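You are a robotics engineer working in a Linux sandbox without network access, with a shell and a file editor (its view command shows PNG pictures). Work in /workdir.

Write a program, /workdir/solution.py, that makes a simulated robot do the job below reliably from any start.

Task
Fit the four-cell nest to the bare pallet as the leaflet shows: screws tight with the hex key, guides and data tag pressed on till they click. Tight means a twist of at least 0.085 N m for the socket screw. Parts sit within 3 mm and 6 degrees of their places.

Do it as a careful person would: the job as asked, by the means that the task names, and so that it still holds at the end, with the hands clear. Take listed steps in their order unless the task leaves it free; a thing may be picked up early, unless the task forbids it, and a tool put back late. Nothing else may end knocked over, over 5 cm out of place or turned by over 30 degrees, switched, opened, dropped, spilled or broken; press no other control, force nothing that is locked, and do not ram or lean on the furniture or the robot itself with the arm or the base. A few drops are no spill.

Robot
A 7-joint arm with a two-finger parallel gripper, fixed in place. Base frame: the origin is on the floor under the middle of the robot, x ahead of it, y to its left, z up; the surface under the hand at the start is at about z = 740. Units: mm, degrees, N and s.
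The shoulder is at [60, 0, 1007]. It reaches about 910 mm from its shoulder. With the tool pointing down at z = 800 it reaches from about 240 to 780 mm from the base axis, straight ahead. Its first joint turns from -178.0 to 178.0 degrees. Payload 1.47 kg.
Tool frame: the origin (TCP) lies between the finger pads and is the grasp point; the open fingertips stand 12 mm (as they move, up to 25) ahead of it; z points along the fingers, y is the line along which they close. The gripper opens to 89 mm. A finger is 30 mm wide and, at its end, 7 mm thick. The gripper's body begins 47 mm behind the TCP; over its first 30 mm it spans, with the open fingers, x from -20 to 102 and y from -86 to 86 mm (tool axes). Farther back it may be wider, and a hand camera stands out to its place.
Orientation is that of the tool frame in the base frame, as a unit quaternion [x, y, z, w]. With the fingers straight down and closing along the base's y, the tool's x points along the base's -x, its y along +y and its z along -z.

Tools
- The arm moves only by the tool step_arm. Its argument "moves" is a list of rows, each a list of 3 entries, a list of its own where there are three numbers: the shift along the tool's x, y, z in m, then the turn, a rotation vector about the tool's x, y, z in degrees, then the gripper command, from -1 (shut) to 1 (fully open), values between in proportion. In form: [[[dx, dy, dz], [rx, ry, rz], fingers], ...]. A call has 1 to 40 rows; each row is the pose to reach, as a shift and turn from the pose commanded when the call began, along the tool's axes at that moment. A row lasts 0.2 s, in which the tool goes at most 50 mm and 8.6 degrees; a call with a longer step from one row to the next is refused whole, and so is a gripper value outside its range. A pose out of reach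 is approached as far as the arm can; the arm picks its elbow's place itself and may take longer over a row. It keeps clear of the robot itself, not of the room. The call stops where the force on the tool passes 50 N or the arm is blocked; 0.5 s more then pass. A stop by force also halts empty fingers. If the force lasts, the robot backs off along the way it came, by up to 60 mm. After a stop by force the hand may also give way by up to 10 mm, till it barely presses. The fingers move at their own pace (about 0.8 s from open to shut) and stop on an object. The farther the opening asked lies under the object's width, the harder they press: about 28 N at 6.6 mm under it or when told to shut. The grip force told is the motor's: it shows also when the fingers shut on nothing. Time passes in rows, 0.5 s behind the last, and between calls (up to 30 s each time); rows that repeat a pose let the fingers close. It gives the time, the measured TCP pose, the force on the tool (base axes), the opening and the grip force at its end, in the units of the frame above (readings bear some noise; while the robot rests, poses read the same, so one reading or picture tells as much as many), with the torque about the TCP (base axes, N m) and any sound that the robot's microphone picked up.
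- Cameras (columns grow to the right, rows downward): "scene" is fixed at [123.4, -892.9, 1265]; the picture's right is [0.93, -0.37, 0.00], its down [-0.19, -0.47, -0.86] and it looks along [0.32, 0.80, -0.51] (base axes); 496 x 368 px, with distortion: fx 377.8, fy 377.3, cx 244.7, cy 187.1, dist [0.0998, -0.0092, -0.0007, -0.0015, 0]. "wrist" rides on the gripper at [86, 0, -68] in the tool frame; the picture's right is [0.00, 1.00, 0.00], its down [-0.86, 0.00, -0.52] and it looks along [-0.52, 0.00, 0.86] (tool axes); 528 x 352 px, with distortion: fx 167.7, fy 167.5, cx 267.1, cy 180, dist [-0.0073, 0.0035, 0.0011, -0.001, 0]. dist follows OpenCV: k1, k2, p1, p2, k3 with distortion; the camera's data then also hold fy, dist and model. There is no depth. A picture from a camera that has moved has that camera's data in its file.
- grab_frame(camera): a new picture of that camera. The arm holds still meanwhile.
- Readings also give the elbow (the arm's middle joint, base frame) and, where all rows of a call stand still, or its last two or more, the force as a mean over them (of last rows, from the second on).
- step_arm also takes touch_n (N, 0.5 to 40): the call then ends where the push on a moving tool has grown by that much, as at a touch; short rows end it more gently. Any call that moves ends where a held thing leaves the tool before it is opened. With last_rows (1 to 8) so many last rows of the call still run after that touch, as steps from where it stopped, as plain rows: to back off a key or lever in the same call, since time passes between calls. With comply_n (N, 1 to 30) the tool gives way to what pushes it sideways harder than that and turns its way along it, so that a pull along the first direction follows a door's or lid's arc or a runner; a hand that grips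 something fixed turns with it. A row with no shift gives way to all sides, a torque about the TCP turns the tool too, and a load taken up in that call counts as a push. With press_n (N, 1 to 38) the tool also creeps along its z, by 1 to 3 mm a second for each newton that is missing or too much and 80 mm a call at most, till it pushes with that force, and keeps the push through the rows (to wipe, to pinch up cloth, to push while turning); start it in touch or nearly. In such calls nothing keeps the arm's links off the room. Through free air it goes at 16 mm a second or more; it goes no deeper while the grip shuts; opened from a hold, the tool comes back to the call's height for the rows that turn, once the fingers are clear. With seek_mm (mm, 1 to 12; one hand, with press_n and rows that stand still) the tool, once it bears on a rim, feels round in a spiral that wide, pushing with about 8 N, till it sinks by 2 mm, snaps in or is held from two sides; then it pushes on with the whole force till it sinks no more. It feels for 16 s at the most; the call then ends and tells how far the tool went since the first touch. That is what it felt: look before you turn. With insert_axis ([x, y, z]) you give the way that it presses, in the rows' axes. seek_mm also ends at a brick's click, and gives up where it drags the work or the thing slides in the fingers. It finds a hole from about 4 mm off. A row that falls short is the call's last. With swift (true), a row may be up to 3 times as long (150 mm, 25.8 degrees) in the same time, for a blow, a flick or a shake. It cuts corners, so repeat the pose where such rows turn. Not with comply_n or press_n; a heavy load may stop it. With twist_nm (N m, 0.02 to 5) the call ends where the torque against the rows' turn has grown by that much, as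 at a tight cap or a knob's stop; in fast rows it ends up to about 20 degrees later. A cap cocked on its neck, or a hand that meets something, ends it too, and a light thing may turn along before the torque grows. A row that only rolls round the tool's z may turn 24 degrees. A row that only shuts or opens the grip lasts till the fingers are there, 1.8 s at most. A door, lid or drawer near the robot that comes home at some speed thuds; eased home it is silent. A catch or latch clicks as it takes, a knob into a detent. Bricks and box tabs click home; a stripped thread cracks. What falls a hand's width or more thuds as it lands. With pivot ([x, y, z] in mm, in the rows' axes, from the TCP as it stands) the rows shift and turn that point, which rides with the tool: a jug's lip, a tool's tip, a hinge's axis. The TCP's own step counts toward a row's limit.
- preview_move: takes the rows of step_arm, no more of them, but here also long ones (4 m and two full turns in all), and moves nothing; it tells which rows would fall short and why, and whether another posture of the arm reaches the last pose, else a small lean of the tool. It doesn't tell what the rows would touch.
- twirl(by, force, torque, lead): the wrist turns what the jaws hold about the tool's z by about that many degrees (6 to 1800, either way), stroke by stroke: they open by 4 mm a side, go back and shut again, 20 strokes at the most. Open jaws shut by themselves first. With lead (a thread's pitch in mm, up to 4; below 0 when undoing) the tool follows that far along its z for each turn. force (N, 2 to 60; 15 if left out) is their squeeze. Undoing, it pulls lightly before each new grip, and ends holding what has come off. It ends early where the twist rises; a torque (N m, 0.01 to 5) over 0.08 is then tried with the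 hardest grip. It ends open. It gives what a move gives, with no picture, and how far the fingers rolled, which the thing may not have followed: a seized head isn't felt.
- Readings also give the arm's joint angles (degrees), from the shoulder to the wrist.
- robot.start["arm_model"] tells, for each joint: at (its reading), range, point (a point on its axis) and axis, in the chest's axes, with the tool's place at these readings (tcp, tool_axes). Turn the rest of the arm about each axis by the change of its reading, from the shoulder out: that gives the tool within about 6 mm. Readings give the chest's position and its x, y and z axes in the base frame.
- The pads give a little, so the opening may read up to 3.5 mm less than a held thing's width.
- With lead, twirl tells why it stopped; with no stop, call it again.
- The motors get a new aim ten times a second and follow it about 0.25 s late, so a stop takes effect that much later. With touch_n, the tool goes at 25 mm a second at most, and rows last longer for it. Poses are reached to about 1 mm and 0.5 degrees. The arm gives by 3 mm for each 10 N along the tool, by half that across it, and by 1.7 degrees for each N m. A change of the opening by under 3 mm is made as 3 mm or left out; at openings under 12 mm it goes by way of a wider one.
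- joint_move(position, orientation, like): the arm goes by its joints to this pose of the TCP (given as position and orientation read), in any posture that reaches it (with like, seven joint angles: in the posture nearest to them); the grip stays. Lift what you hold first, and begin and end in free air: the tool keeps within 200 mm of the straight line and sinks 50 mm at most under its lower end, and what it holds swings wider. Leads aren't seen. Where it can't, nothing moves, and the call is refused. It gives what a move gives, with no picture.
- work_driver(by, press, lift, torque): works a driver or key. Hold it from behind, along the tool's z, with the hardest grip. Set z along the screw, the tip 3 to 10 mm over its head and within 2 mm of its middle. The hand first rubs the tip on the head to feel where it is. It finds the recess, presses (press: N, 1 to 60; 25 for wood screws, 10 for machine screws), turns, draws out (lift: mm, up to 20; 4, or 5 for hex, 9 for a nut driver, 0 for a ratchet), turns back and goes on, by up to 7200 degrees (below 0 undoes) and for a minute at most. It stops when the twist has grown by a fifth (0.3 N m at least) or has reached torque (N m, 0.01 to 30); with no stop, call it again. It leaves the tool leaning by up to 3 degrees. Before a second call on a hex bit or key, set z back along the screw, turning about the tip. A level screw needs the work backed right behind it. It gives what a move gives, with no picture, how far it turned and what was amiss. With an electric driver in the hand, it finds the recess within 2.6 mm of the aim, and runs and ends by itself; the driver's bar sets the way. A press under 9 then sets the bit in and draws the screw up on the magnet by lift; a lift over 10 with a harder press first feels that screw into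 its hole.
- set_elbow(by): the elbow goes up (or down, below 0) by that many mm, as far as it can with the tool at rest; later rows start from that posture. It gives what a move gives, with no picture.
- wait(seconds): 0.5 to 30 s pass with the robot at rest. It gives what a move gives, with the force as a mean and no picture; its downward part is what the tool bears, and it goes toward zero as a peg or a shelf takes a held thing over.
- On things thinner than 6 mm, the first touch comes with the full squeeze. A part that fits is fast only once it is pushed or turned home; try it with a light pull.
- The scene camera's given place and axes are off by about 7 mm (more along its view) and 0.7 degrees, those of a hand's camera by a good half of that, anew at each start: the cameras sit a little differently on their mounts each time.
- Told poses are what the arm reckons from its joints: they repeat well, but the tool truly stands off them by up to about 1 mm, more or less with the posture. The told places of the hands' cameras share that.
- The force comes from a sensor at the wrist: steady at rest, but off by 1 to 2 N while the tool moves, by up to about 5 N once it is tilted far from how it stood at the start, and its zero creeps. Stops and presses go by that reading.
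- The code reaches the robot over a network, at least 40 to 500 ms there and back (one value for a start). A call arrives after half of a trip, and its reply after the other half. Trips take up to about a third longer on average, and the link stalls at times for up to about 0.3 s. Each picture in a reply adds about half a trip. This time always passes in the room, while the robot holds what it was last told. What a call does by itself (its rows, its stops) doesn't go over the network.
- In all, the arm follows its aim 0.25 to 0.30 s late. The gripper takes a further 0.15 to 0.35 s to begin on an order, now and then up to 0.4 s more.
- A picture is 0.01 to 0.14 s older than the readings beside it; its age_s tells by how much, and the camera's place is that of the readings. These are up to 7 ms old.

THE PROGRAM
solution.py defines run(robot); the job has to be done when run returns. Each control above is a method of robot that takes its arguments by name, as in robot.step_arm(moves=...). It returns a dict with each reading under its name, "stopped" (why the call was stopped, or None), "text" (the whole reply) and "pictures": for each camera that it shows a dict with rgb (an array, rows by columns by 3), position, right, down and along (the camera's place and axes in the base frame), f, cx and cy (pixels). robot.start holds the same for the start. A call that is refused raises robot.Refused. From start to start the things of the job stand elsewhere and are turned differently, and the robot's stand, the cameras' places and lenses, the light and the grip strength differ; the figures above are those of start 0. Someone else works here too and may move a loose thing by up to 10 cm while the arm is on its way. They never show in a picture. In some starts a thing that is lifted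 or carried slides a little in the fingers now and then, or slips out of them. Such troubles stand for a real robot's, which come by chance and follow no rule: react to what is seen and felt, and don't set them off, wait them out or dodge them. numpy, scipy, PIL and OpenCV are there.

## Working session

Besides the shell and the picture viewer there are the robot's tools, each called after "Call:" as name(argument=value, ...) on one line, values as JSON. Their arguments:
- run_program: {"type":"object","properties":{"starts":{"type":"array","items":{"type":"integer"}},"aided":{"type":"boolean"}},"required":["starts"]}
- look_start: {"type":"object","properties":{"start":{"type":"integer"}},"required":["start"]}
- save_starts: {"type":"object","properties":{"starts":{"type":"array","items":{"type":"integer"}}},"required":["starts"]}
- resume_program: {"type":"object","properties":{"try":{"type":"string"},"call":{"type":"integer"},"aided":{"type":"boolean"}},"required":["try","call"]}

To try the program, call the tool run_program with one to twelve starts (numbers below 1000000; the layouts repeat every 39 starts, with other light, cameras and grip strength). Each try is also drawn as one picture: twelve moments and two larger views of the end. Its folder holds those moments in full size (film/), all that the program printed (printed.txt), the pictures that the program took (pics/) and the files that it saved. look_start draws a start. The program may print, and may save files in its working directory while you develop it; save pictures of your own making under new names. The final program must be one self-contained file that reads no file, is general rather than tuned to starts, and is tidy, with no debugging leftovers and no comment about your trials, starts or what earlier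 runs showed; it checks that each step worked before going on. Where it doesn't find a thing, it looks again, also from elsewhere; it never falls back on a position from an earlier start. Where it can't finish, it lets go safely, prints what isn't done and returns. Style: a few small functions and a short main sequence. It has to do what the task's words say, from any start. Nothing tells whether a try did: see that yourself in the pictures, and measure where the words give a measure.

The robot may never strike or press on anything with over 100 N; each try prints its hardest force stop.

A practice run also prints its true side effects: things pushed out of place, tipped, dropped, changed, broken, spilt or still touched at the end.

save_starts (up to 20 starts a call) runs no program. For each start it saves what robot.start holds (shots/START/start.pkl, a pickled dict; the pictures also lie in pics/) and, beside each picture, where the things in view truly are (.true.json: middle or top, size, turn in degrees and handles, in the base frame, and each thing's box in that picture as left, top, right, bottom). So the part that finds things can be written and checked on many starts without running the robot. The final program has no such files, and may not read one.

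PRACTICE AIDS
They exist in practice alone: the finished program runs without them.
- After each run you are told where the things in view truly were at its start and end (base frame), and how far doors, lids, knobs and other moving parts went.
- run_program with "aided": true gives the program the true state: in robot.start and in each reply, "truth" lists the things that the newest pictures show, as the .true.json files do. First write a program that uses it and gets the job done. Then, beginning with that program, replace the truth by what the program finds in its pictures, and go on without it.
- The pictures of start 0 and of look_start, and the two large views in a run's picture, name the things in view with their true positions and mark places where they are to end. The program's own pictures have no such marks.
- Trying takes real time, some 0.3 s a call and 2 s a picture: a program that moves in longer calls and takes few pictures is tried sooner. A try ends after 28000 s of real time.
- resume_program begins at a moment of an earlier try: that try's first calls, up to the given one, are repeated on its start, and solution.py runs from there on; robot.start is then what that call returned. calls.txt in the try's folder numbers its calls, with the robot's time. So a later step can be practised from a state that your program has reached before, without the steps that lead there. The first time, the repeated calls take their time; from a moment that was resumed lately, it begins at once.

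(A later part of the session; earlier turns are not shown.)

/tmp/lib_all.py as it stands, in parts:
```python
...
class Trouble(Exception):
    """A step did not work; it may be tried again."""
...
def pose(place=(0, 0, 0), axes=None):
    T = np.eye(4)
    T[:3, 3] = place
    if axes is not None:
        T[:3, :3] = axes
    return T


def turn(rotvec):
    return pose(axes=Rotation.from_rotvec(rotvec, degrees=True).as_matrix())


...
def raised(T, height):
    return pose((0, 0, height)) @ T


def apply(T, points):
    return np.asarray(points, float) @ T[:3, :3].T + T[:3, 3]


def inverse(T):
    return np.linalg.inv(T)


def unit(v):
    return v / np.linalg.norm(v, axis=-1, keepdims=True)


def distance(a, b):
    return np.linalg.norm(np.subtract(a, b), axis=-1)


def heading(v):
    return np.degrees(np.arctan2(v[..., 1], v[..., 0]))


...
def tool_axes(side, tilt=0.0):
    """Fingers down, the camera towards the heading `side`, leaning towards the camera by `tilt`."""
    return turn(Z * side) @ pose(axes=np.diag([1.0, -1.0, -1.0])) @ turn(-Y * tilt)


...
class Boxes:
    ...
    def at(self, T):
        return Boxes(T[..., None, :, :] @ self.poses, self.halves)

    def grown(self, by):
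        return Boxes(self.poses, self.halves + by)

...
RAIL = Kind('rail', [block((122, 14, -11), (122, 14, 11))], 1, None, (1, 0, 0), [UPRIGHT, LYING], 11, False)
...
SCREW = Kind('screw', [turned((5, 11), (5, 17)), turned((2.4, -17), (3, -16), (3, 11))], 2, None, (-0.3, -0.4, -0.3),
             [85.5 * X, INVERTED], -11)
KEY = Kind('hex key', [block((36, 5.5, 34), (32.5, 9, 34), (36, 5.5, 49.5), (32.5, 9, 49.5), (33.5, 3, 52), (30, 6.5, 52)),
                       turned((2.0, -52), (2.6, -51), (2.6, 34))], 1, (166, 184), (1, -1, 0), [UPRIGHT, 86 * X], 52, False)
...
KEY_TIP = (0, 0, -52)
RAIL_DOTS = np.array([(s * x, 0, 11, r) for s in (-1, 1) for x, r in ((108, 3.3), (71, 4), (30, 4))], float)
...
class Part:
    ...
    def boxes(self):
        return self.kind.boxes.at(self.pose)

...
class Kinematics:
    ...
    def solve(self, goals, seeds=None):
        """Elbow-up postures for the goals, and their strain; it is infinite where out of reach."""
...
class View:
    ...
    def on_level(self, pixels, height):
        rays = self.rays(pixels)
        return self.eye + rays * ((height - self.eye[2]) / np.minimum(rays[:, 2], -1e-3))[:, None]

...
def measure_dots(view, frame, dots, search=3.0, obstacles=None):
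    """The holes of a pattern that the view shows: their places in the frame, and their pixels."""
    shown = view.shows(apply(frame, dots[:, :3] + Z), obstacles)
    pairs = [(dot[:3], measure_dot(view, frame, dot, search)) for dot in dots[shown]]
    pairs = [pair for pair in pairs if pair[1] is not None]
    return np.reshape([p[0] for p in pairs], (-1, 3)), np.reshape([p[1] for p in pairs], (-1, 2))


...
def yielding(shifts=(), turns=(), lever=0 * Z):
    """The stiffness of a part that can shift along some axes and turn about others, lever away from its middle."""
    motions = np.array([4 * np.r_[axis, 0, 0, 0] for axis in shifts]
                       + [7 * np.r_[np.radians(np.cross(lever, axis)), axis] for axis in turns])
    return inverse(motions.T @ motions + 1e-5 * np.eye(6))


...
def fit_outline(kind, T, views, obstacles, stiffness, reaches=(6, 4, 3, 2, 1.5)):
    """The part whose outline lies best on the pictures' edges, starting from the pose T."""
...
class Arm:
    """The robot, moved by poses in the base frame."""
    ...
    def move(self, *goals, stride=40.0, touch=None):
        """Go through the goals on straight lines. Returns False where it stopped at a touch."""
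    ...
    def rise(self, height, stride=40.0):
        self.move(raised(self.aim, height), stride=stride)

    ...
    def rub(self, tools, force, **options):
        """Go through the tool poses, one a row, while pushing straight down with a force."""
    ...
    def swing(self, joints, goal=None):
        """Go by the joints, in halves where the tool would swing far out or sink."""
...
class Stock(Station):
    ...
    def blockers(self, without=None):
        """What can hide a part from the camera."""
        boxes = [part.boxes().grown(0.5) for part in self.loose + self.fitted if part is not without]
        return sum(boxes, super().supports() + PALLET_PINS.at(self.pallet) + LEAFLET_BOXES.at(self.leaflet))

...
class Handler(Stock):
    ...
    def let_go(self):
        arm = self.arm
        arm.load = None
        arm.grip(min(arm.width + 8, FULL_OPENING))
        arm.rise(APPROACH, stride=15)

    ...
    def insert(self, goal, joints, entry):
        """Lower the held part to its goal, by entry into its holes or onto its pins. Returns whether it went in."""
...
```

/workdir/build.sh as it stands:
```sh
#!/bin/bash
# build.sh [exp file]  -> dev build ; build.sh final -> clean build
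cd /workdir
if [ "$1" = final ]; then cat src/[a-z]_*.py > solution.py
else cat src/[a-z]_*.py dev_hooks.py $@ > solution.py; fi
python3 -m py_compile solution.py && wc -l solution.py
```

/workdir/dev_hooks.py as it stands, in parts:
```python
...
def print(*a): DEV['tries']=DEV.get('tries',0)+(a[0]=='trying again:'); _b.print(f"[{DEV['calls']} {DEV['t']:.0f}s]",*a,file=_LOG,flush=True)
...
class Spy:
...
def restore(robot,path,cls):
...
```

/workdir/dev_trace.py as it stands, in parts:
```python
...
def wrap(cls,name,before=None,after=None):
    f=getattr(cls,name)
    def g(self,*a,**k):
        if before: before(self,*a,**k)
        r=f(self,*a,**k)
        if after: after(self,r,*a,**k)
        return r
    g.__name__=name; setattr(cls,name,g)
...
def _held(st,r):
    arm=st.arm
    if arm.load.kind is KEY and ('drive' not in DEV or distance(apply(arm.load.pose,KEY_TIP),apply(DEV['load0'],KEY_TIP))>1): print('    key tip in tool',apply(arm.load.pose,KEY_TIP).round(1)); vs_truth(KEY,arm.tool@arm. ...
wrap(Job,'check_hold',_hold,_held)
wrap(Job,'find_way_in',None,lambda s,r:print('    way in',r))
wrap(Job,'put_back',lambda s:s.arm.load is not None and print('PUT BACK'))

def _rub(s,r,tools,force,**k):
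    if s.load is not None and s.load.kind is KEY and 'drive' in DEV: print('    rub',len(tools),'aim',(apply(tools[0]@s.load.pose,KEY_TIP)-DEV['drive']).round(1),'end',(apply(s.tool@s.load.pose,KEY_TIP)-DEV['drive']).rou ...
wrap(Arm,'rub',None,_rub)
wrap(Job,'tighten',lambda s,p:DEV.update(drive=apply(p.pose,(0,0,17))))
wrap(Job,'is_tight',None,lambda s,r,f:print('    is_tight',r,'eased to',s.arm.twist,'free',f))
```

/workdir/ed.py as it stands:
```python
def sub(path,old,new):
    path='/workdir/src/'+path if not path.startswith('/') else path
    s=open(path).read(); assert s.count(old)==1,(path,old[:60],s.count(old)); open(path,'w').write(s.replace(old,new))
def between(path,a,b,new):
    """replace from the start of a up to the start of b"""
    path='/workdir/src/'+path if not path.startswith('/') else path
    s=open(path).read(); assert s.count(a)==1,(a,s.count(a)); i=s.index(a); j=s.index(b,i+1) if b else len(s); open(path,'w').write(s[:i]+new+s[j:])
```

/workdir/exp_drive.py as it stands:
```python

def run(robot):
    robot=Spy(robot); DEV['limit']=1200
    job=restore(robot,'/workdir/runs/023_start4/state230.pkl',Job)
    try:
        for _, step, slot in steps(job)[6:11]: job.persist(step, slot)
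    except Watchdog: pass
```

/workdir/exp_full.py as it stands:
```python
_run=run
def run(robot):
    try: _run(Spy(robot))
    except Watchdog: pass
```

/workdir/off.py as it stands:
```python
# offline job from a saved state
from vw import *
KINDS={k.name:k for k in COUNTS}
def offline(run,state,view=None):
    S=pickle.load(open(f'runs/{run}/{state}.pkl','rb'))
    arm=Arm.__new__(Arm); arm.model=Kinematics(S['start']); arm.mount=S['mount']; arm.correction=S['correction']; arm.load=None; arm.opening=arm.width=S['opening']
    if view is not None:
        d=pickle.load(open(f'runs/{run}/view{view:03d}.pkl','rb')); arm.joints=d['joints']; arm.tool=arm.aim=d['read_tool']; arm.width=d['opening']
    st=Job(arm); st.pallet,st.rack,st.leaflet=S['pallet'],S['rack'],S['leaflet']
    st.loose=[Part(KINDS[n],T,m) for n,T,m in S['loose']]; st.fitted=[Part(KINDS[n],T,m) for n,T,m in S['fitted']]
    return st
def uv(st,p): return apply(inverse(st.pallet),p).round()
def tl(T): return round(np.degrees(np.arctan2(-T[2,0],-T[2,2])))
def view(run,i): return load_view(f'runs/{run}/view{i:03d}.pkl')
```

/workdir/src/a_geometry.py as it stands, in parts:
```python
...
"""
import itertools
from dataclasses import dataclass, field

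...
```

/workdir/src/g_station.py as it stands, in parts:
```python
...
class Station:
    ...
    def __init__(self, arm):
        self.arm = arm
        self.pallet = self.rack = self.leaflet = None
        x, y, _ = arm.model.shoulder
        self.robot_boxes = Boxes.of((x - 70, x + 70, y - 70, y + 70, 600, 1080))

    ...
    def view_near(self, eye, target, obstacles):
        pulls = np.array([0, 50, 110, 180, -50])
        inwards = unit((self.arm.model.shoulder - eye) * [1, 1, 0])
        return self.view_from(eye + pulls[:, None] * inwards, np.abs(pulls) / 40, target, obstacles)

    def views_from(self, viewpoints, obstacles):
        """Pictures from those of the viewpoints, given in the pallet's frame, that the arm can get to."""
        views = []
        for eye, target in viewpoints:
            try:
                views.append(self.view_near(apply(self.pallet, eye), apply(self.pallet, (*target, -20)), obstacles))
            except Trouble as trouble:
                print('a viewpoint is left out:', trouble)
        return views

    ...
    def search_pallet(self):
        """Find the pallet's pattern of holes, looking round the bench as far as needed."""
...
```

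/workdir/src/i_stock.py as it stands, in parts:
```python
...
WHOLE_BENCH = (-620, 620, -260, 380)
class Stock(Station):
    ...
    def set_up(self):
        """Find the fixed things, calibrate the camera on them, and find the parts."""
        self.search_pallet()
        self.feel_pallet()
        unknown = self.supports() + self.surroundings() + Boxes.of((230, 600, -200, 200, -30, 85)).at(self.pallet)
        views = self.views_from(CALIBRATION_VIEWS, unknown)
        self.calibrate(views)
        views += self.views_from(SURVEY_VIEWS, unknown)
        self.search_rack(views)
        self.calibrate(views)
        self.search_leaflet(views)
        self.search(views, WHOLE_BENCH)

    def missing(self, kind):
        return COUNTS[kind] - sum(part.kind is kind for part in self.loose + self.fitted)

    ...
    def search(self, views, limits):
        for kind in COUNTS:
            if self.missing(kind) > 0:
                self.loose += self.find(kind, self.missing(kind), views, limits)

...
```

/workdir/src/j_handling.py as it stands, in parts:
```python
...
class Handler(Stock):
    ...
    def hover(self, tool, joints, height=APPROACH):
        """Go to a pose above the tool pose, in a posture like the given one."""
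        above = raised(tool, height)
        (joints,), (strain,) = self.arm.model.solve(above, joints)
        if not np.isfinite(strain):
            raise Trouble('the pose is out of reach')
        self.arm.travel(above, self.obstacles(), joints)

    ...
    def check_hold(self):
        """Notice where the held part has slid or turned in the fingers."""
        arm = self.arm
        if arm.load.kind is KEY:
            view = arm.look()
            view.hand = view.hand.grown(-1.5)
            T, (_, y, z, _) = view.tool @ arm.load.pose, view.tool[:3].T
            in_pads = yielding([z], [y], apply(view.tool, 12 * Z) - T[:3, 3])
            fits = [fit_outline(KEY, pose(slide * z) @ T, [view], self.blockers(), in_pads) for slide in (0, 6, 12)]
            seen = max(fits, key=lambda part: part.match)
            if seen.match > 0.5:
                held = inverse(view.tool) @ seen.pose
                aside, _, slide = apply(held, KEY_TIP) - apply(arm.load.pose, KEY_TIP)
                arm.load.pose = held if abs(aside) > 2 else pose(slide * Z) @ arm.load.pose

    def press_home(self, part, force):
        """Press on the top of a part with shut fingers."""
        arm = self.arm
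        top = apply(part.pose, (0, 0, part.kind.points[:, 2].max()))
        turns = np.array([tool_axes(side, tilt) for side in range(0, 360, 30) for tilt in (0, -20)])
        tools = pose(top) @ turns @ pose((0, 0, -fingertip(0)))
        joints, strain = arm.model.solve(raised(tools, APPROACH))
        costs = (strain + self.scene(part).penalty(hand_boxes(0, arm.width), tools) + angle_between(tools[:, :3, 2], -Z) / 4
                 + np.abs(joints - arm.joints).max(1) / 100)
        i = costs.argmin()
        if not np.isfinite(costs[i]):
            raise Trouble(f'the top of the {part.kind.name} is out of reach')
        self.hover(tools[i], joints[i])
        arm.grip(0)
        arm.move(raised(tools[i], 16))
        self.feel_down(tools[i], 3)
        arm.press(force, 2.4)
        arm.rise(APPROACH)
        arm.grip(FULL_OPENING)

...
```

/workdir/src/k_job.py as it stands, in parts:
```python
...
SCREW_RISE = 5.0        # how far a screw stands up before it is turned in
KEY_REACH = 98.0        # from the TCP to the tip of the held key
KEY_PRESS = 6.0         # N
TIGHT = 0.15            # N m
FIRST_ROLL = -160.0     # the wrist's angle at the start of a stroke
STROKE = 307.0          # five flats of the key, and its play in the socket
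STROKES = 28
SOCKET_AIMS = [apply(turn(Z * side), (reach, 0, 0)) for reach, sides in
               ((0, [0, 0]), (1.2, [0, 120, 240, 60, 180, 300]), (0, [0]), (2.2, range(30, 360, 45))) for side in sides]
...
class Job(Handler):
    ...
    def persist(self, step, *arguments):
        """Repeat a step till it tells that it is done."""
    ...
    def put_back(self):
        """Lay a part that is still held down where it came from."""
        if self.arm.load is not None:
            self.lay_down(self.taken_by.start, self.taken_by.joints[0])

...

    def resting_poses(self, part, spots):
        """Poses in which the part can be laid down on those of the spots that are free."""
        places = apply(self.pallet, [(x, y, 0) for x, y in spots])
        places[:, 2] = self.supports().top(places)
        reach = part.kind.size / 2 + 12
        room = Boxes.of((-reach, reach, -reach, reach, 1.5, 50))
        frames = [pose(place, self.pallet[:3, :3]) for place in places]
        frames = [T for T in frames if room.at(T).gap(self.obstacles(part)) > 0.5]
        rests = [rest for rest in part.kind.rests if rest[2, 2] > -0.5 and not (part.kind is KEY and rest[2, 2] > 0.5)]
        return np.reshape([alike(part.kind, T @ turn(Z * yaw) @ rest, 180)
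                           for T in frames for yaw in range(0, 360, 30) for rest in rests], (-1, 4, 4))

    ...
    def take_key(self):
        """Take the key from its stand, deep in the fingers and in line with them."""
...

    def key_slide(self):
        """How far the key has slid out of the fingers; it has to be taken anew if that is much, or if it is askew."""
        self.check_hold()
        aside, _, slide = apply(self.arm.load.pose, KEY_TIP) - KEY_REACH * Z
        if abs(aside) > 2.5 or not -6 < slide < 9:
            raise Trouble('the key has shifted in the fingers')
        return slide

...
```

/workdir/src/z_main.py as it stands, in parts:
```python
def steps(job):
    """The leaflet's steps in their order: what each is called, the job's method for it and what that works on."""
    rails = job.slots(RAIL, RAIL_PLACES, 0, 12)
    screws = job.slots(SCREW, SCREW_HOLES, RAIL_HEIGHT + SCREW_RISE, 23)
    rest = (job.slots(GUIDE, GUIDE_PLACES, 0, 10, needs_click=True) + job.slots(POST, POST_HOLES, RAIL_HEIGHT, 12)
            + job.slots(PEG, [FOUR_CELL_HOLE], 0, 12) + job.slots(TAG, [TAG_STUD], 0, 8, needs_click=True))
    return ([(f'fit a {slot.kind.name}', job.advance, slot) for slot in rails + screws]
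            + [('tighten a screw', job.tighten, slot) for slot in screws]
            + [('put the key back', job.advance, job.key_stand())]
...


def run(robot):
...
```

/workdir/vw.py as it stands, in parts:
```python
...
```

```bash
cd /workdir && cat > /tmp/e1.py <<'EOF'
from ed import *
between('j_handling.py',"            T, (_, y, z, _) = view.tool","    def press_home(",'''            T, (x, y, z, _) = view.tool @ arm.load.pose, view.tool[:3].T
            in_pads = yielding([x, y / 3, z], [x / 3, y], apply(view.tool, 12 * Z) - T[:3, 3])
            fits = [fit_outline(KEY, pose(slide * z) @ T, [view], self.blockers(), in_pads) for slide in (0, 7, 14)]
            seen = max(fits, key=lambda part: part.match)
            if seen.match > 0.5:
                arm.load.pose = inverse(view.tool) @ seen.pose

''')
between('k_job.py',"    def key_slide(self):",None,'''    def key_tip(self):
        """Where the tip of the held key is in the tool's frame. A key that has shifted much has to be taken anew."""
        self.check_hold()
        tip = apply(self.arm.load.pose, KEY_TIP)
        if abs(tip[0]) > 5 or not -6 < tip[2] - KEY_REACH < 9:
            raise Trouble('the key has shifted in the fingers')
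        return tip

    def stroke(self, tip):
        """Press the key on and roll it about its tip. The arm gives outwards under the press, and is drawn in by as much."""
        arm = self.arm
        inwards = unit((arm.model.shoulder - arm.aim[:3, 3]) * [1, 1, 0]) * 0.22 * KEY_PRESS
        tools = [pose(share * inwards) @ arm.aim for share in (0, 0, 0, 0.5, 1)]
        tools += [tools[-1] @ turn(Z * roll) for roll in np.linspace(0, STROKE, 14)[1:]]
        return arm.rub(tools, KEY_PRESS, twist_nm=TIGHT, pivot=tip.tolist())

    def is_tight(self, tip, free_twist):
        """Turn the key on slowly and read the twist, then ease it."""
        arm = self.arm
        for _ in range(4):
            arm.rub([arm.aim @ turn(Z * roll) for roll in (3, 6, 7, 7)], KEY_PRESS, pivot=tip.tolist())
            twist = arm.twist - free_twist
            if twist > TIGHT:
                break
        for _ in range(8):
            if arm.twist - free_twist > 0.03:
                arm.move(arm.aim @ turn(-Z * 4))
        return twist > TIGHT

    def tighten(self, slot):
        """Turn the screw of a slot in with the key, stroke by stroke, till it is tight."""
        arm = self.arm
        if arm.load is None:
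            self.take_key()
        over = pose(apply(slot.pose, (0, 0, 17)) + KEY_REACH * Z) @ tool_axes(0)
        (joints,), _ = arm.model.solve(raised(over, 30))
        over, joints[6] = over @ turn(Z * (FIRST_ROLL - joints[6])), FIRST_ROLL
        self.hover(over, joints, 30)
        free_twist, aims, lowest = arm.twist, itertools.cycle(SOCKET_AIMS), np.inf
        aim = next(aims)
        for count in range(STROKES):
            tip = self.key_tip()
            on_head = pose(aim) @ over @ pose(KEY_REACH * Z - tip)
            arm.move(raised(on_head, 3), stride=10)
            tight = self.stroke(tip) and self.is_tight(tip, free_twist)
            height = arm.tool[2, 3] - on_head[2, 3]
            arm.move(raised(arm.aim, 6), raised(arm.aim, 30 - height), stride=10)
            if tight:
                screw = min(self.fitted, key=lambda part: distance(part.place, slot.pose[:3, 3]))
                screw.pose = raised(slot.pose, -SCREW_RISE)
                return True
            if count >= 5 and height > lowest - 0.3:
                aim = next(aims)
            lowest = min(lowest, height) if count >= 4 else np.inf
            arm.swing(joints, raised(over, 30))
        raise Trouble('the screw does not get tight')


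''')
sub('k_job.py',"KEY_PRESS = 6.0 ","KEY_PRESS = 3.0 ")
s=open('dev_trace.py').read()
s=s.replace("print('    rub',len(tools),'aim',","print('    rub',len(tools),force,'e',apply(s.load.pose,KEY_TIP).round(1),'hover',DEV['hov'],'aim',")
s=s.replace("wrap(Arm,'rub',None,_rub)","wrap(Arm,'rub',lambda s,*a,**k:s.load is not None and DEV.update(hov=(apply(s.tool@s.load.pose,KEY_TIP)-DEV.get('drive',0)).round(1)),_rub)")
s=s.replace("lambda s,r,f:print('    is_tight'","lambda s,r,t,f:print('    is_tight'")
s=s.replace("('drive' not in DEV or distance(apply(arm.load.pose,KEY_TIP),apply(DEV['load0'],KEY_TIP))>1)","'drive' not in DEV")
s=s.replace("wrap(Job,'put_back',lambda s:s.arm.load is not None and print('PUT BACK'))","wrap(Job,'put_back',lambda s:s.arm.load is not None and (print('PUT BACK'),DEV.pop('drive',0)))")
s=s.replace("wrap(Job,'tighten',lambda s,p:DEV.update(drive=apply(p.pose,(0,0,17))))","wrap(Job,'tighten',lambda s,p:DEV.update(drive0=apply(p.pose,(0,0,17))))\nwrap(Job,'key_tip',lambda s:DEV.update(drive=DEV['drive0']))")
open('dev_trace.py','w').write(s)
open('exp_drive.py','w').write('''
def run(robot):
    global KEY_PRESS
    robot=Spy(robot); DEV['limit']=1100
    job=restore(robot,'/workdir/runs/023_start4/state230.pkl',Job)
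    try:
        for (_, step, slot),KEY_PRESS in zip(steps(job)[6:11],(3,4.5,3,4.5,3)): job.persist(step, slot)
    except Watchdog: pass
''')
EOF
python3 /tmp/e1.py; ./build.sh dev_trace.py exp_drive.py
```

```text
1977 solution.py
```

Call:
resume_program(try="023_start4", call=230, aided=true)

```text
start 4: the program ran to its end; ended at 1102 s after 252 calls; force stops 0; side effects: pa key is still touched; picture: runs/029_start4/film.png
truly, at the start (base frame, mm): nest rail middle [106.0, 660.0, 751.0], turned 46.0 degrees; stop post middle [396.0, 172.0, 756.0], turned 43.0 degrees; stop post middle [389.0, 212.0, 756.0], turned -145.0 degrees; nest rail middle [37.0, 747.0, 751.0], turned 27.0 degrees; stop post middle [432.0, 114.0, 756.0], turned -80.0 degrees; stop post middle [470.0, 87.0, 756.0], turned 43.0 degrees; coding peg middle [711.0, 198.0, 759.0], turned 126.0 degrees; side guide middle [142.0, 460.0, 749.0], turned 0.0 degrees; socket screw middle [455.0, 140.0, 744.0], turned -138.0 degrees; socket screw middle [459.0, 240.0, 746.0], turned 59.0 degrees; side guide middle [299.0, 273.0, 749.0], turned 71.0 degrees; socket screw middle [551.0, 192.0, 748.0], turned 43.0 degrees; socket screw middle [754.0, 379.0, 744.0], turned -67.0 degrees; data tag middle [52.0, 501.0, 748.0], turned 146.0 degrees; bare pallet middle [344.0, 493.0, 761.0], turned -45.0 degrees
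truly, at the end (base frame, mm): nest rail middle [376.0, 525.0, 781.0], turned -45.0 degrees; stop post middle [396.0, 172.0, 756.0], turned 43.0 degrees; stop post middle [389.0, 212.0, 756.0], turned -145.0 degrees; nest rail middle [312.0, 461.0, 781.0], turned -45.0 degrees; stop post middle [432.0, 114.0, 756.0], turned -80.0 degrees; stop post middle [470.0, 87.0, 756.0], turned 43.0 degrees; coding peg middle [711.0, 198.0, 759.0], turned 126.0 degrees; side guide middle [142.0, 460.0, 749.0], turned 0.0 degrees; socket screw middle [300.0, 601.0, 781.0], turned -15.0 degrees; socket screw middle [389.0, 385.0, 781.0], turned 136.0 degrees; side guide middle [299.0, 273.0, 749.0], turned 71.0 degrees; socket screw middle [236.0, 537.0, 786.0], turned -124.0 degrees; data tag middle [52.0, 501.0, 748.0], turned 146.0 degrees; hex key middle [390.0, 385.0, 885.0], turned -150.0 degrees; bare pallet middle [344.0, 493.0, 761.0], turned -45.0 degrees; leaflet middle [512.0, 777.0, 873.0], turned -47.0 degrees
```

```bash
cd /workdir; cat runs/029_start4/log.txt | cut -c1-200 | head -90
```

```text
[230 403s] === tighten screw [108.  45.  16.]
[234 410s]     near 0 [-0.2 -0.2 -0. ] m0.80
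[234 410s] take hex key [390.  30.  26.] m0.80 cost 0.0 w 18 33 tilts -1 0 to [390.  30.  26.] view 2
[238 418s]     near 2 [ 0.3 -0.2  0. ] m0.82
[240 423s]     felt None
[242 425s]    width 18.0
[247 436s]     rub 18 3 e [-1.1 -0.2 98.8] hover [-0.5 -0.3  2.6] aim [0. 0. 3.] end [-0.1  1.2 -4.1] [1.1 1.6 2.1] 0.02 False
[252 450s]     rub 18 3 e [-1.1 -0.1 98.7] hover [ 0.  -0.2  2.5] aim [ 0. -0.  3.] end [-0.   0.8 -4.4] [0.6 2.2 0.9] 0.02 False
[257 464s]     rub 18 3 e [-1.3 -0.1 98.9] hover [-0.6 -0.2  2.4] aim [0. 0. 3.] end [-0.1  1.  -6.1] [0.6 1.4 2.3] 0.02 False
[262 479s]     rub 18 3 e [-1.4 -0.1 98.9] hover [ 0.1 -0.1  2.8] aim [0. 0. 3.] end [-0.2  1.2 -7.1] [0.9 1.9 1.6] 0.01 False
[267 493s]     rub 18 3 e [-1.4 -0.1 98.9] hover [ 0.6 -0.2  2.5] aim [0. 0. 3.] end [-0.3  1.1 -7.5] [0.5 1.3 2.8] 0.02 False
[272 508s]     rub 18 3 e [-1.4  0.  98.9] hover [ 0.  -0.4  3. ] aim [0. 0. 3.] end [-0.4  1.3 -8.2] [0.8 1.7 1.7] 0.02 False
[277 522s]     rub 18 3 e [-1.6 -0.1 99. ] hover [ 0.1 -0.3  2.6] aim [0. 0. 3.] end [-0.2  1.2 -8.6] [-0.2  1.2  2. ] 0.01 False
[282 536s]     rub 18 3 e [-1.7 -0.1 99.1] hover [-0.2 -0.4  3. ] aim [0. 0. 3.] end [ 0.1  1.2 -8. ] [0.5 1.3 2.3] 0.02 False
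[287 551s]     rub 18 3 e [-1.8 -0.1 99.1] hover [ 0.2 -0.4  3.4] aim [0. 0. 3.] end [-0.2  1.2 -8. ] [0.6 2.1 1.9] 0.02 False
[292 564s]      step_arm {'press_n': 3} [453.6, 448.4, 892.9] F [-0.1, -1.1, 0.2] w 18.0 ['stopped in row 14: the torque grew by the amount asked']
[292 564s]     rub 18 3 e [-1.4 -0.1 98.9] hover [1.1 0.3 2.9] aim [ 1.2 -0.   3. ] end [-0.4  0.4 -9.3] [-0.1 -1.1  0.2] 0.01 True
[293 566s]     rub 4 3 e [-1.4 -0.1 98.9] hover [-0.4  0.4 -9.3] aim [-0.5  0.4 -9.3] end [-0.3  0.5 -9.4] [-0.3 -2.1  3.8] 0.03 False
[294 567s]     rub 4 3 e [-1.4 -0.1 98.9] hover [-0.3  0.5 -9.4] aim [ -0.6   0.6 -10.3] end [-0.7  0.3 -9.4] [ 0.3 -1.6  3. ] 0.02 False
[295 569s]     rub 4 3 e [-1.4 -0.1 98.9] hover [-0.7  0.3 -9.4] aim [ -0.7   0.7 -10.3] end [-0.5  0.6 -9.4] [-0.6 -3.1  3.3] 0.34 False
[296 570s]     is_tight True eased to 0.03 free 0.0
[297 571s]     DONE screw true-est [ 0.04  0.28 -5.34] tilt 0 0.0 yaw 34.0 -45.0 
[297 571s] === tighten screw [-108.   45.   16.]
[301 582s]     rub 18 4.5 e [-1.5  0.2 99. ] hover [ 0.2 -0.1  2.7] aim [0. 0. 3.] end [-0.5  0.9 -4.7] [-0.2  0.6  3.8] 0.03 False
[306 596s]     rub 18 4.5 e [-1.8  0.1 99.1] hover [-0.1  0.6  3.3] aim [-0.  0.  3.] end [-0.3  1.1 -5.8] [0.5 0.8 2.6] 0.02 False
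[311 610s]     rub 18 4.5 e [-1.8  0.1 99.1] hover [0.  0.2 3.6] aim [-0.  0.  3.] end [-0.3  1.  -6.8] [0.8 1.  3.3] 0.02 False
[316 625s]     rub 18 4.5 e [-2.2  0.  99.2] hover [0.1 0.1 3.9] aim [0. 0. 3.] end [-0.8  1.3 -5. ] [0.9 0.8 3.8] 0.01 False
[321 639s]     rub 18 4.5 e [-2.2  0.1 99.2] hover [-0.1 -0.   3.1] aim [0. 0. 3.] end [-0.8  1.2 -8.2] [0.6 1.1 3.3] 0.0 False
[326 654s]     rub 18 4.5 e [-2.5  0.  99.3] hover [-0.4  0.1  3.4] aim [0. 0. 3.] end [-0.6  1.2 -9. ] [0.  1.8 1.9] 0.01 False
[331 668s]     rub 18 4.5 e [-2.4  0.  99.3] hover [ 0.6 -0.   3.2] aim [-0.  0.  3.] end [-0.8  1.3 -7.2] [-0.4  1.7  3.8] 0.02 False
[336 682s]      step_arm {'press_n': 4.5} [301.2, 601.9, 893.0] F [0.6, -0.8, 0.4] w 18.0 ['stopped in row 14: the torque grew by the amount asked']
[336 682s]     rub 18 4.5 e [-2.6  0.1 99.3] hover [-0.1 -0.1  2.5] aim [0. 0. 3.] end [-0.7 -0.4 -9.6] [ 0.6 -0.8  0.4] 0.01 True
[337 683s]     rub 4 4.5 e [-2.6  0.1 99.3] hover [-0.7 -0.4 -9.6] aim [-0.8 -0.3 -9.6] end [-0.8 -0.3 -9.7] [-0.3 -2.8  4.2] 0.03 False
[338 685s]     rub 4 4.5 e [-2.6  0.1 99.3] hover [-0.8 -0.3 -9.7] aim [ -1.   -0.1 -11.1] end [-1.  -0.1 -9.7] [ 0.2 -2.3  3.4] 0.12 False
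[339 686s]     rub 4 4.5 e [-2.6  0.1 99.3] hover [-1.  -0.1 -9.7] aim [ -1.2   0.1 -11.1] end [-1.2 -0.1 -9.7] [-0.6 -3.5  5. ] 0.41 False
[340 687s]     is_tight True eased to 0.02 free 0.02
[341 689s]     DONE screw true-est [-0.28  0.49 -5.34] tilt 0 0.0 yaw -15.0 -45.0 
[341 689s] === tighten screw [108. -45.  16.]
[345 700s]     rub 18 3 e [-2.3  0.1 99. ] hover [0.2 0.1 3.1] aim [ 0. -0.  3.] end [-0.3  1.2 -2.9] [0.6 1.4 2.6] 0.02 False
[350 714s]     rub 18 3 e [-2.4  0.  99. ] hover [-0.2  0.2  2.4] aim [0. 0. 3.] end [-0.   1.5 -5. ] [0.1 1.6 2.4] 0.02 False
[355 728s]     rub 18 3 e [-2.6 -0.1 99. ] hover [-0.4  0.6  2.8] aim [0. 0. 3.] end [-0.2  0.9 -4.4] [0.5 2.  0.8] 0.02 False
[360 743s]     rub 18 3 e [-2.8 -0.1 99. ] hover [-0.4 -0.2  3.1] aim [0. 0. 3.] end [-0.4  1.  -4.1] [1.  1.8 1.2] 0.03 False
[365 758s]     rub 18 3 e [-3.1 -0.  99. ] hover [ 0.3 -0.1  2.8] aim [0. 0. 3.] end [ 0.   1.1 -5. ] [0.5 2.1 0.6] 0.02 False
[370 772s]     rub 18 3 e [-2.9 -0.  99. ] hover [ 0.2 -0.3  3.3] aim [0. 0. 3.] end [-0.3  0.4 -3.6] [-0.1  0.   3.5] 0.0 False
[375 787s]     rub 18 3 e [-2.8 -0.  98.9] hover [-0.  -0.   2.8] aim [0. 0. 3.] end [-0.1  0.9 -5. ] [1.8 1.5 0.7] 0.03 False
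[380 802s]     rub 18 3 e [-3.1 -0.  99. ] hover [ 1.1 -0.3  2.6] aim [1.2 0.  3. ] end [ 0.9  0.3 -3.7] [0.3 0.7 1.5] 0.01 False
[385 816s]     rub 18 3 e [-3.1  0.  98.9] hover [-0.5  0.8  3.3] aim [-0.6  1.   3. ] end [-0.   1.5 -5.6] [ 1.8 -0.5  1.6] 0.0 False
[390 830s]     rub 18 3 e [-3.1 -0.  99. ] hover [0.2 0.5 2.9] aim [-0.6  1.   3. ] end [-0.2  0.9 -6.3] [ 2.5 -0.5  2.9] 0.01 False
[395 845s]     rub 18 3 e [-3.3 -0.  98.9] hover [-0.6  1.1  2.9] aim [-0.6  1.   3. ] end [ 0.   1.4 -6.1] [1.9 0.  2.5] 0.01 False
[400 860s]     rub 18 3 e [-3.3 -0.1 98.9] hover [-0.8 -1.2  3. ] aim [-0.6 -1.   3. ] end [-0.5  0.3 -4.7] [0.9 2.1 2.9] 0.01 False
[405 874s]     rub 18 3 e [-3.3 -0.1 98.8] hover [0.3 0.8 3.1] aim [0.6 1.  3. ] end [-0.1  1.  -6.2] [-0.7 -0.1  2.2] 0.03 False
[410 889s]     rub 18 3 e [-3.6  0.  99. ] hover [-1.3 -0.3  2.8] aim [-1.2  0.   3. ] end [-0.7  1.  -5.8] [1.1 0.5 3.8] -0.01 False
[415 904s]     rub 18 3 e [-3.5  0.  98.9] hover [ 0.4 -0.7  2.8] aim [ 0.6 -1.   3. ] end [-0.1  0.4 -5.4] [0.1 1.9 2.7] 0.0 False
[420 918s]     rub 18 3 e [-3.3  0.1 98.8] hover [-0.1  0.2  3.3] aim [0. 0. 3.] end [-0.4  1.2 -6.9] [-0.2  0.9  3. ] 0.01 False
[425 933s]     rub 18 3 e [-3.7  0.  99. ] hover [-0.2  0.6  3.2] aim [0. 0. 3.] end [-0.4  1.1 -7.3] [0.2 1.8 1.8] 0.01 False
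[430 948s]     rub 18 3 e [-3.6  0.  99. ] hover [-0.3 -0.4  2.8] aim [0. 0. 3.] end [ 0.1  0.7 -6.7] [1.3 1.1 2.7] 0.0 False
[435 962s]     rub 18 3 e [-3.7  0.  99. ] hover [1.5 1.3 2.8] aim [1.9 1.1 3. ] end [ 2.2  0.5 -5.5] [ 1.  -1.3  3.3] -0.01 False
[440 977s]     rub 18 3 e [-3.6  0.  98.9] hover [0.2 1.6 3.3] aim [0.6 2.1 3. ] end [-0.1  1.5 -6.6] [ 0.3 -0.6  1. ] 0.0 False
[445 992s]     rub 18 3 e [-3.7  0.1 98.8] hover [-1.3  1.9  3.1] aim [-1.1  1.9  3. ] end [-0.1  1.2 -6.7] [ 1.7 -1.8  3.1] -0.01 False
[450 1006s]     rub 18 3 e [-3.5 -0.  98.9] hover [-2.4  0.3  3.3] aim [-2.1  0.6  3. ] end [-2.4 -0.1 -5.4] [ 0.5 -1.1  3.2] 0.0 False
[455 1021s]     rub 18 3 e [-3.7  0.  98.9] hover [-1.6 -1.   3.3] aim [-1.9 -1.1  3. ] end [-3.1 -1.8 -5.5] [-0.1 -1.1  3.9] -0.01 False
[460 1035s]     rub 18 3 e [-3.5  0.1 98.8] hover [-0.1 -2.4  2.7] aim [-0.6 -2.1  3. ] end [-1.6 -2.3 -5.5] [ 0.2 -1.2  4.1] 0.0 False
[465 1050s]     rub 18 3 e [-3.5  0.1 98.8] hover [ 1.  -2.   2.5] aim [ 1.1 -1.9  3. ] end [ 0.7 -2.6 -5.6] [ 0.1 -1.1  3.6] 0.0 False
[470 1064s]     rub 18 3 e [-3.6  0.1 98.9] hover [ 1.7 -0.5  3.2] aim [ 2.1 -0.6  3. ] end [ 1.8 -1.3 -5.7] [ 0.2 -1.4  3.3] -0.01 False
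[475 1079s]     rub 18 3 e [-3.7  0.1 99. ] hover [ 0.2 -0.3  3. ] aim [0. 0. 3.] end [-0.3  0.7 -6.7] [0.3 0.5 2.9] -0.01 False
[480 1093s]     rub 18 3 e [-3.7  0.1 98.9] hover [0.  0.3 2.6] aim [0. 0. 3.] end [ 0.   0.7 -6.7] [0.4 1.1 3. ] -0.02 False
[482 1102s] WATCHDOG
```

```bash
cd /workdir && cat > /tmp/t.py <<'EOF'
import sys; sys.path.insert(0,'/workdir')
from off import *
st=offline('023_start4','state230')
nom=inverse(pose((0,0,-52+98))@tool_axes(0))
print(st.arm.mount, st.arm.correction)
for run,idx in (('027_start4',range(3,16)),('028_start4',range(3,8)),('029_start4',range(3,8))):
  for i in idx:
    v=view(run,i)
    tip=apply(v.tool@nom,KEY_TIP); sc=min([p for p in st.fitted if p.kind is SCREW],key=lambda s:distance(s.place,tip)); head=apply(sc.pose,(0,0,17))
    T=v.tool@nom
    offs=[]
    for r in [p for p in st.fitted if p.kind is RAIL]:
        dots=RAIL_DOTS[np.abs(RAIL_DOTS[:,0])<100]
        pts,px=measure_dots(v,r.pose,dots,3.0,KEY.boxes.at(T).grown(2))
        if len(pts):
            W=apply(r.pose,pts); o=v.on_level(px,W[0,2])-W; offs+=list(zip(distance(W,head),o))
    offs.sort(key=lambda a:a[0])
    d=inverse(v.tool)@v.read_tool
    print(run[:3],i,'yaw',round(heading(v.tool[:3,0])),'read-cam tool',apply(d,(0,0,98)).round(1),'holes',*[o[:2].round(1) for d,o in offs[:4]])
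EOF
python3 /tmp/t.py
```

```text
[[  0.    -0.86  -0.52  86.53]
 [  1.     0.     0.     0.17]
 [ -0.    -0.52   0.86 -68.91]
 [  0.     0.     0.     1.  ]] [[ 1.    0.    0.01  2.56]
 [-0.    1.    0.   -5.75]
 [-0.01 -0.    1.    0.13]
 [ 0.    0.    0.    1.  ]]
027 3 yaw -151 read-cam tool [ 0.2  1.  98.2] holes [ 0.1 -0.2] [ 0.1 -0. ] [0.1 0.3] [-0.8  1.3]
027 4 yaw -98 read-cam tool [-0.5  0.2 98.1] holes [-0.1  0.4] [-0.3  0.4] [-0.1  0.5] [-0.1  0.4]
027 5 yaw -98 read-cam tool [-0.4  0.4 98.4] holes [-0.1  0.3] [-0.1  0.2] [-0.1  0.4] [-0.1  0.4]
027 6 yaw -132 read-cam tool [-0.2  1.1 98.2] holes [0.5 0.1] [0.4 0.1] [0.3 0.4] [ 1.2 -0.5]
027 7 yaw -82 read-cam tool [-0.4 -0.1 98.1] holes [-0.1  0.7] [-0.2  0.6] [-0.3  0.6] [-0.7  0.3]
027 8 yaw -151 read-cam tool [-0.1  0.3 97.9] holes [-0.   0.5] [-0.1  0.6] [-0.3  0.2] [-0.3  0.3]
027 9 yaw -98 read-cam tool [-0.4  0.6 98.1] holes [0.1 0.8] [0.  0.7] [-0.1  0.8] [-0.2  0.7]
027 10 yaw -98 read-cam tool [-0.4  0.3 98.2] holes [-0.1  0.6] [-0.2  0.6] [-0.1  0.7] [-0.4  0.6]
027 11 yaw -98 read-cam tool [-0.2  0.3 97.8] holes [-0.2  0.6] [-0.3  0.5] [-0.2  0.5] [-0.3  0.2]
027 12 yaw -98 read-cam tool [-0.2  0.6 97.8] holes [0.2 0.8] [0.1 0.8] [0.2 0.6] [0.1 0.5]
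027 13 yaw -98 read-cam tool [-0.1  0.8 98.2] holes [0.2 1. ] [0.1 1.1] [0.1 1. ] [-0.   0.9]
027 14 yaw -98 read-cam tool [-0.2  0.2 98. ] holes [0.  0.7] [-0.1  0.8] [-0.   0.6] [-0.2  0.4]
027 15 yaw -10 read-cam tool [-0.2 -0.6 97.8] holes [-0.1  0.1] [-0.6 -0.1] [-0.3 -0. ] [0.1 0.1]
028 3 yaw -151 read-cam tool [-0.1  0.9 98.1] holes [-0.  -0.2] [-0.2  0.1] [0.  0.3] [-0.9  1.4]
028 4 yaw -98 read-cam tool [-0.   0.4 97.9] holes [-0.2  0.4] [-0.3  0.3] [-0.2  0.6] [-0.2  0.6]
028 5 yaw -98 read-cam tool [-0.2  0.4 98.5] holes [-0.1  0.7] [-0.2  0.7] [-0.3  0.7] [-0.5  0.8]
028 6 yaw -98 read-cam tool [-0.2  0.7 97.8] holes [-0.1  0.2] [-0.1  0.2] [-0.   0.5] [-0.   0.6]
028 7 yaw -98 read-cam tool [-0.5  0.3 98. ] holes [-0.1 -0.2] [-0.2 -0.2] [-0.1  0.2] [-0.1  0.1]
029 3 yaw -151 read-cam tool [-0.2  0.6 98.1] holes [-0.2 -0. ] [-0.2  0.1] [-0.2  0.5] [-1.1  1.6]
029 4 yaw -152 read-cam tool [ 0.1  0.6 98.3] holes [0.2 0.3] [0.1 0.4] [0.2 0.5] [-0.8  1.7]
029 5 yaw -151 read-cam tool [-0.1  0.8 97.7] holes [-0.1 -0.2] [-0.2 -0.1] [-0.   0.3] [-0.9  1.2]
029 6 yaw -151 read-cam tool [-0.   0.9 98.1] holes [ 0.  -0.1] [-0.1  0. ] [0.1 0.3] [-0.9  1.3]
029 7 yaw -151 read-cam tool [-0.1  0.8 97.9] holes [-0.  -0.2] [-0.1 -0. ] [0.  0.4] [-0.9  1.2]
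```

```bash
cd /workdir && cat > /tmp/e1.py <<'EOF'
from ed import *
between('k_job.py',"    def stroke(self, tip):","    def is_tight(",'')
sub('k_job.py',"            tight = self.stroke(tip) and self.is_tight(tip, free_twist)\n",
"""            stopped = arm.rub([arm.aim @ turn(Z * roll) for roll in STROKE], KEY_PRESS, twist_nm=TIGHT, pivot=tip.tolist())
            tight = stopped and self.is_tight(tip, free_twist)
""")
sub('k_job.py',"STROKE = 307.0          # five flats of the key, and its play in the socket","STROKE = np.r_[0, 0, 0, np.linspace(0, 307, 14)]    # five flats of the key, and its play in the socket")
sub('k_job.py',"KEY_PRESS = 3.0 ","KEY_PRESS = 5.2 ")
sub('k_job.py',"for roll in (3, 6, 7, 7)]","for roll in (4, 8, 9, 9)]")
sub('k_job.py',"""        arm = self.arm
        for _ in range(2):
            try:
                place = arm.tool[:3, 3]
""","""        arm = self.arm
        for _ in range(0 if self.leaflet is None else 2):
            try:
                place = arm.tool[:3, 3]
""")
sub('k_job.py',"    def resting_poses(self",'''    def withdraw(self):
        """Put down what is still held, or failing that let go of it just over the bench, and take the hand away."""
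        arm = self.arm
        with contextlib.suppress(Trouble):
            self.put_back()
        with contextlib.suppress(Trouble):
            if arm.load is not None:
                arm.move(raised(arm.aim, self.bench_top - arm.aim[2, 3]), stride=10, touch=3)
                self.let_go()
        with contextlib.suppress(Trouble):
            arm.rise(100)

    def resting_poses(self''')
sub('a_geometry.py',"import itertools\nfrom dataclasses import dataclass, field","import contextlib\nimport itertools\nfrom dataclasses import dataclass")
sub('i_stock.py','''        self.search_pallet()
''','''        self.rack = self.leaflet = None
        self.search_pallet()
''')
sub('i_stock.py','''        self.search(views, WHOLE_BENCH)

    def missing''','''        self.search(views, WHOLE_BENCH)
        return True

    def missing''')
sub('g_station.py','''            try:
                views.append(self.view_near(apply(self.pallet, eye),''','''            eye = eye + np.random.uniform(-8, 8, 3)
            try:
                views.append(self.view_near(apply(self.pallet, eye),''')
between('z_main.py',"def run(robot):",None,'''def run(robot):
    job, left = Job(Arm(robot)), None
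    try:
        job.persist(job.set_up)
        left = steps(job)
        while left:
            job.persist(*left[0][1:])
            left.pop(0)
        print('the nest is fitted')
    except Stuck as reason:
        print(f'{reason}; not done:', 'all of the job' if left is None else ', '.join(name for name, *_ in left))
    job.withdraw()
''')
EOF
python3 /tmp/e1.py; ./build.sh dev_trace.py exp_full.py
```

```text
1989 solution.py
```

Call:
run_program(starts=[0,3,5,6], aided=true)

```text
start 0: the program ran to its end; ended at 1579 s after 768 calls; force stops 0; side effects: none; picture: runs/030_start0/film.png
truly, at the start (base frame, mm): nest rail middle [519.0, 174.0, 751.0], turned 4.0 degrees; stop post middle [311.0, -234.0, 756.0], turned 119.0 degrees; stop post middle [311.0, -291.0, 756.0], turned -89.0 degrees; nest rail middle [511.0, 317.0, 751.0], turned -4.0 degrees; stop post middle [657.0, -139.0, 756.0], turned 44.0 degrees; stop post middle [457.0, -456.0, 760.0], turned -85.0 degrees; coding peg middle [340.0, -381.0, 759.0], turned -109.0 degrees; side guide middle [317.0, 158.0, 749.0], turned -61.0 degrees; socket screw middle [729.0, -316.0, 744.0], turned 1.0 degrees; socket screw middle [492.0, -517.0, 748.0], turned -168.0 degrees; side guide middle [310.0, -96.0, 749.0], turned 179.0 degrees; socket screw middle [314.0, -510.0, 744.0], turned -126.0 degrees; socket screw middle [312.0, -329.0, 744.0], turned 171.0 degrees; data tag middle [321.0, 8.0, 748.0], turned 53.0 degrees; bare pallet middle [492.0, -95.0, 761.0], turned -90.0 degrees; leaflet middle [797.0, -40.0, 873.0], turned -93.0 degrees
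truly, at the end (base frame, mm): nest rail middle [447.0, -95.0, 781.0], turned -90.0 degrees; stop post middle [537.0, -24.0, 796.0], turned 131.0 degrees; stop post middle [447.0, -166.0, 796.0], turned -79.0 degrees; nest rail middle [537.0, -95.0, 781.0], turned -90.0 degrees; stop post middle [538.0, -166.0, 796.0], turned 15.0 degrees; stop post middle [448.0, -24.0, 796.0], turned -90.0 degrees; coding peg middle [453.0, -275.0, 777.0], turned -101.0 degrees; side guide middle [579.0, -95.0, 790.0], turned -90.0 degrees; socket screw middle [447.0, -203.0, 781.0], turned 26.0 degrees; socket screw middle [447.0, 13.0, 781.0], turned 90.0 degrees; side guide middle [406.0, -95.0, 790.0], turned -90.0 degrees; socket screw middle [537.0, 13.0, 781.0], turned -88.0 degrees; data tag middle [492.0, 85.0, 778.0], turned 22.0 degrees; bare pallet middle [492.0, -95.0, 761.0], turned -90.0 degrees; leaflet middle [797.0, -40.0, 873.0], turned -93.0 degrees; steel parts dish middle [827.0, 305.0, 761.0], turned -90.0 degrees

start 3: the program ran to its end; ended at 1478 s after 763 calls; force stops 0; side effects: none; picture: runs/030_start3/film.png
truly, at the start (base frame, mm): nest rail middle [460.0, 291.0, 751.0], turned 3.0 degrees; stop post middle [299.0, -349.0, 756.0], turned -141.0 degrees; stop post middle [643.0, -241.0, 756.0], turned 94.0 degrees; nest rail middle [530.0, 350.0, 751.0], turned 0.0 degrees; stop post middle [464.0, -245.0, 756.0], turned 123.0 degrees; stop post middle [635.0, -295.0, 756.0], turned 15.0 degrees; coding peg middle [314.0, -159.0, 759.0], turned 134.0 degrees; side guide middle [316.0, 210.0, 749.0], turned 52.0 degrees; socket screw middle [298.0, -214.0, 744.0], turned -103.0 degrees; socket screw middle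 [582.0, -331.0, 746.0], turned 45.0 degrees; side guide middle [314.0, 45.0, 749.0], turned 99.0 degrees; socket screw middle [380.0, -301.0, 746.0], turned -171.0 degrees; socket screw middle [589.0, -457.0, 744.0], turned -59.0 degrees; data tag middle [287.0, 121.0, 748.0], turned -127.0 degrees; bare pallet middle [492.0, 5.0, 761.0], turned -90.0 degrees; leaflet middle [777.0, -54.0, 873.0], turned -93.0 degrees
truly, at the end (base frame, mm): nest rail middle [447.0, 5.0, 781.0], turned -90.0 degrees; stop post middle [447.0, -66.0, 796.0], turned -136.0 degrees; stop post middle [537.0, 77.0, 796.0], turned 99.0 degrees; nest rail middle [537.0, 5.0, 781.0], turned -90.0 degrees; stop post middle [538.0, -66.0, 796.0], turned 133.0 degrees; stop post middle [448.0, 76.0, 796.0], turned 109.0 degrees; coding peg middle [452.0, -175.0, 777.0], turned 166.0 degrees; side guide middle [579.0, 5.0, 790.0], turned -90.0 degrees; socket screw middle [447.0, 113.0, 781.0], turned -56.0 degrees; side guide middle [406.0, 5.0, 790.0], turned -90.0 degrees; socket screw middle [537.0, 113.0, 781.0], turned 135.0 degrees; data tag middle [492.0, 185.0, 778.0], turned -175.0 degrees; bare pallet middle [492.0, 5.0, 761.0], turned -90.0 degrees; leaflet middle [777.0, -54.0, 873.0], turned -93.0 degrees; steel parts dish middle [827.0, 405.0, 761.0], turned -90.0 degrees

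start 5: the program ran to its end; ended at 572 s after 301 calls; force stops 0; side effects: none; picture: runs/030_start5/film.png
truly, at the start (base frame, mm): nest rail middle [509.0, 320.0, 751.0], turned -4.0 degrees; stop post middle [603.0, -209.0, 756.0], turned -103.0 degrees; stop post middle [272.0, -198.0, 756.0], turned 6.0 degrees; nest rail middle [474.0, 432.0, 751.0], turned 28.0 degrees; stop post middle [336.0, -247.0, 760.0], turned 165.0 degrees; stop post middle [283.0, -137.0, 756.0], turned 175.0 degrees; coding peg middle [247.0, 60.0, 759.0], turned -5.0 degrees; side guide middle [269.0, 266.0, 749.0], turned 119.0 degrees; socket screw middle [282.0, -235.0, 744.0], turned 123.0 degrees; socket screw middle [534.0, -246.0, 746.0], turned 102.0 degrees; side guide middle [228.0, -16.0, 749.0], turned -118.0 degrees; socket screw middle [466.0, -383.0, 746.0], turned -36.0 degrees; socket screw middle [670.0, -226.0, 744.0], turned -8.0 degrees; data tag middle [201.0, -97.0, 748.0], turned 53.0 degrees; bare pallet middle [442.0, 55.0, 761.0], turned -90.0 degrees; leaflet middle [733.0, 24.0, 873.0], turned -91.0 degrees
truly, at the end (base frame, mm): nest rail middle [487.0, 55.0, 781.0], turned -90.0 degrees; stop post middle [603.0, -209.0, 756.0], turned -103.0 degrees; stop post middle [272.0, -198.0, 756.0], turned 6.0 degrees; nest rail middle [397.0, 55.0, 781.0], turned -90.0 degrees; stop post middle [336.0, -247.0, 760.0], turned 165.0 degrees; stop post middle [283.0, -137.0, 756.0], turned 175.0 degrees; coding peg middle [247.0, 60.0, 759.0], turned -5.0 degrees; side guide middle [269.0, 266.0, 749.0], turned 119.0 degrees; socket screw middle [541.0, -247.0, 744.0], turned -65.0 degrees; side guide middle [228.0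, -16.0, 749.0], turned -118.0 degrees; socket screw middle [487.0, 163.0, 786.0], turned -38.0 degrees; data tag middle [201.0, -97.0, 748.0], turned 53.0 degrees; steel parts dish middle [777.0, 455.0, 761.0], turned -90.0 degrees; leaflet middle [733.0, 24.0, 873.0], turned -91.0 degrees

start 6: the program ran to its end; ended at 468 s after 225 calls; force stops 0; side effects: none; picture: runs/030_start6/film.png
truly, at the start (base frame, mm): nest rail middle [142.0, 550.0, 751.0], turned 43.0 degrees; stop post middle [447.0, 68.0, 756.0], turned 150.0 degrees; stop post middle [490.0, 53.0, 756.0], turned -170.0 degrees; nest rail middle [148.0, 712.0, 751.0], turned -113.0 degrees; stop post middle [546.0, 458.0, 756.0], turned -28.0 degrees; stop post middle [717.0, 53.0, 756.0], turned -167.0 degrees; coding peg middle [506.0, -30.0, 759.0], turned 175.0 degrees; side guide middle [202.0, 318.0, 749.0], turned -45.0 degrees; socket screw middle [384.0, 105.0, 744.0], turned -132.0 degrees; side guide middle [347.0, 176.0, 749.0], turned 122.0 degrees; socket screw middle [468.0, -2.0, 744.0], turned -144.0 degrees; socket screw middle [601.0, 17.0, 748.0], turned 132.0 degrees; data tag middle [105.0, 398.0, 748.0], turned -28.0 degrees; bare pallet middle [380.0, 387.0, 761.0], turned -45.0 degrees
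truly, at the end (base frame, mm): nest rail middle [243.0, 534.0, 781.0], turned 13.0 degrees; stop post middle [447.0, 68.0, 756.0], turned 150.0 degrees; stop post middle [490.0, 53.0, 756.0], turned -170.0 degrees; nest rail middle [411.0, 418.0, 781.0], turned 135.0 degrees; stop post middle [546.0, 458.0, 756.0], turned -28.0 degrees; stop post middle [717.0, 53.0, 756.0], turned -167.0 degrees; coding peg middle [506.0, -30.0, 759.0], turned 175.0 degrees; side guide middle [202.0, 318.0, 749.0], turned -45.0 degrees; socket screw middle [384.0, 105.0, 744.0], turned -132.0 degrees; socket screw middle [544.0, 208.0, 744.0], turned -98.0 degrees; side guide middle [347.0, 176.0, 749.0], turned 122.0 degrees; socket screw middle [468.0, -2.0, 744.0], turned -144.0 degrees; socket screw middle [601.0, 17.0, 748.0], turned 132.0 degrees; data tag middle [105.0, 398.0, 748.0], turned -28.0 degrees; bare pallet middle [380.0, 387.0, 761.0], turned -45.0 degrees; leaflet middle [614.0, 588.0, 873.0], turned -49.0 degrees
```

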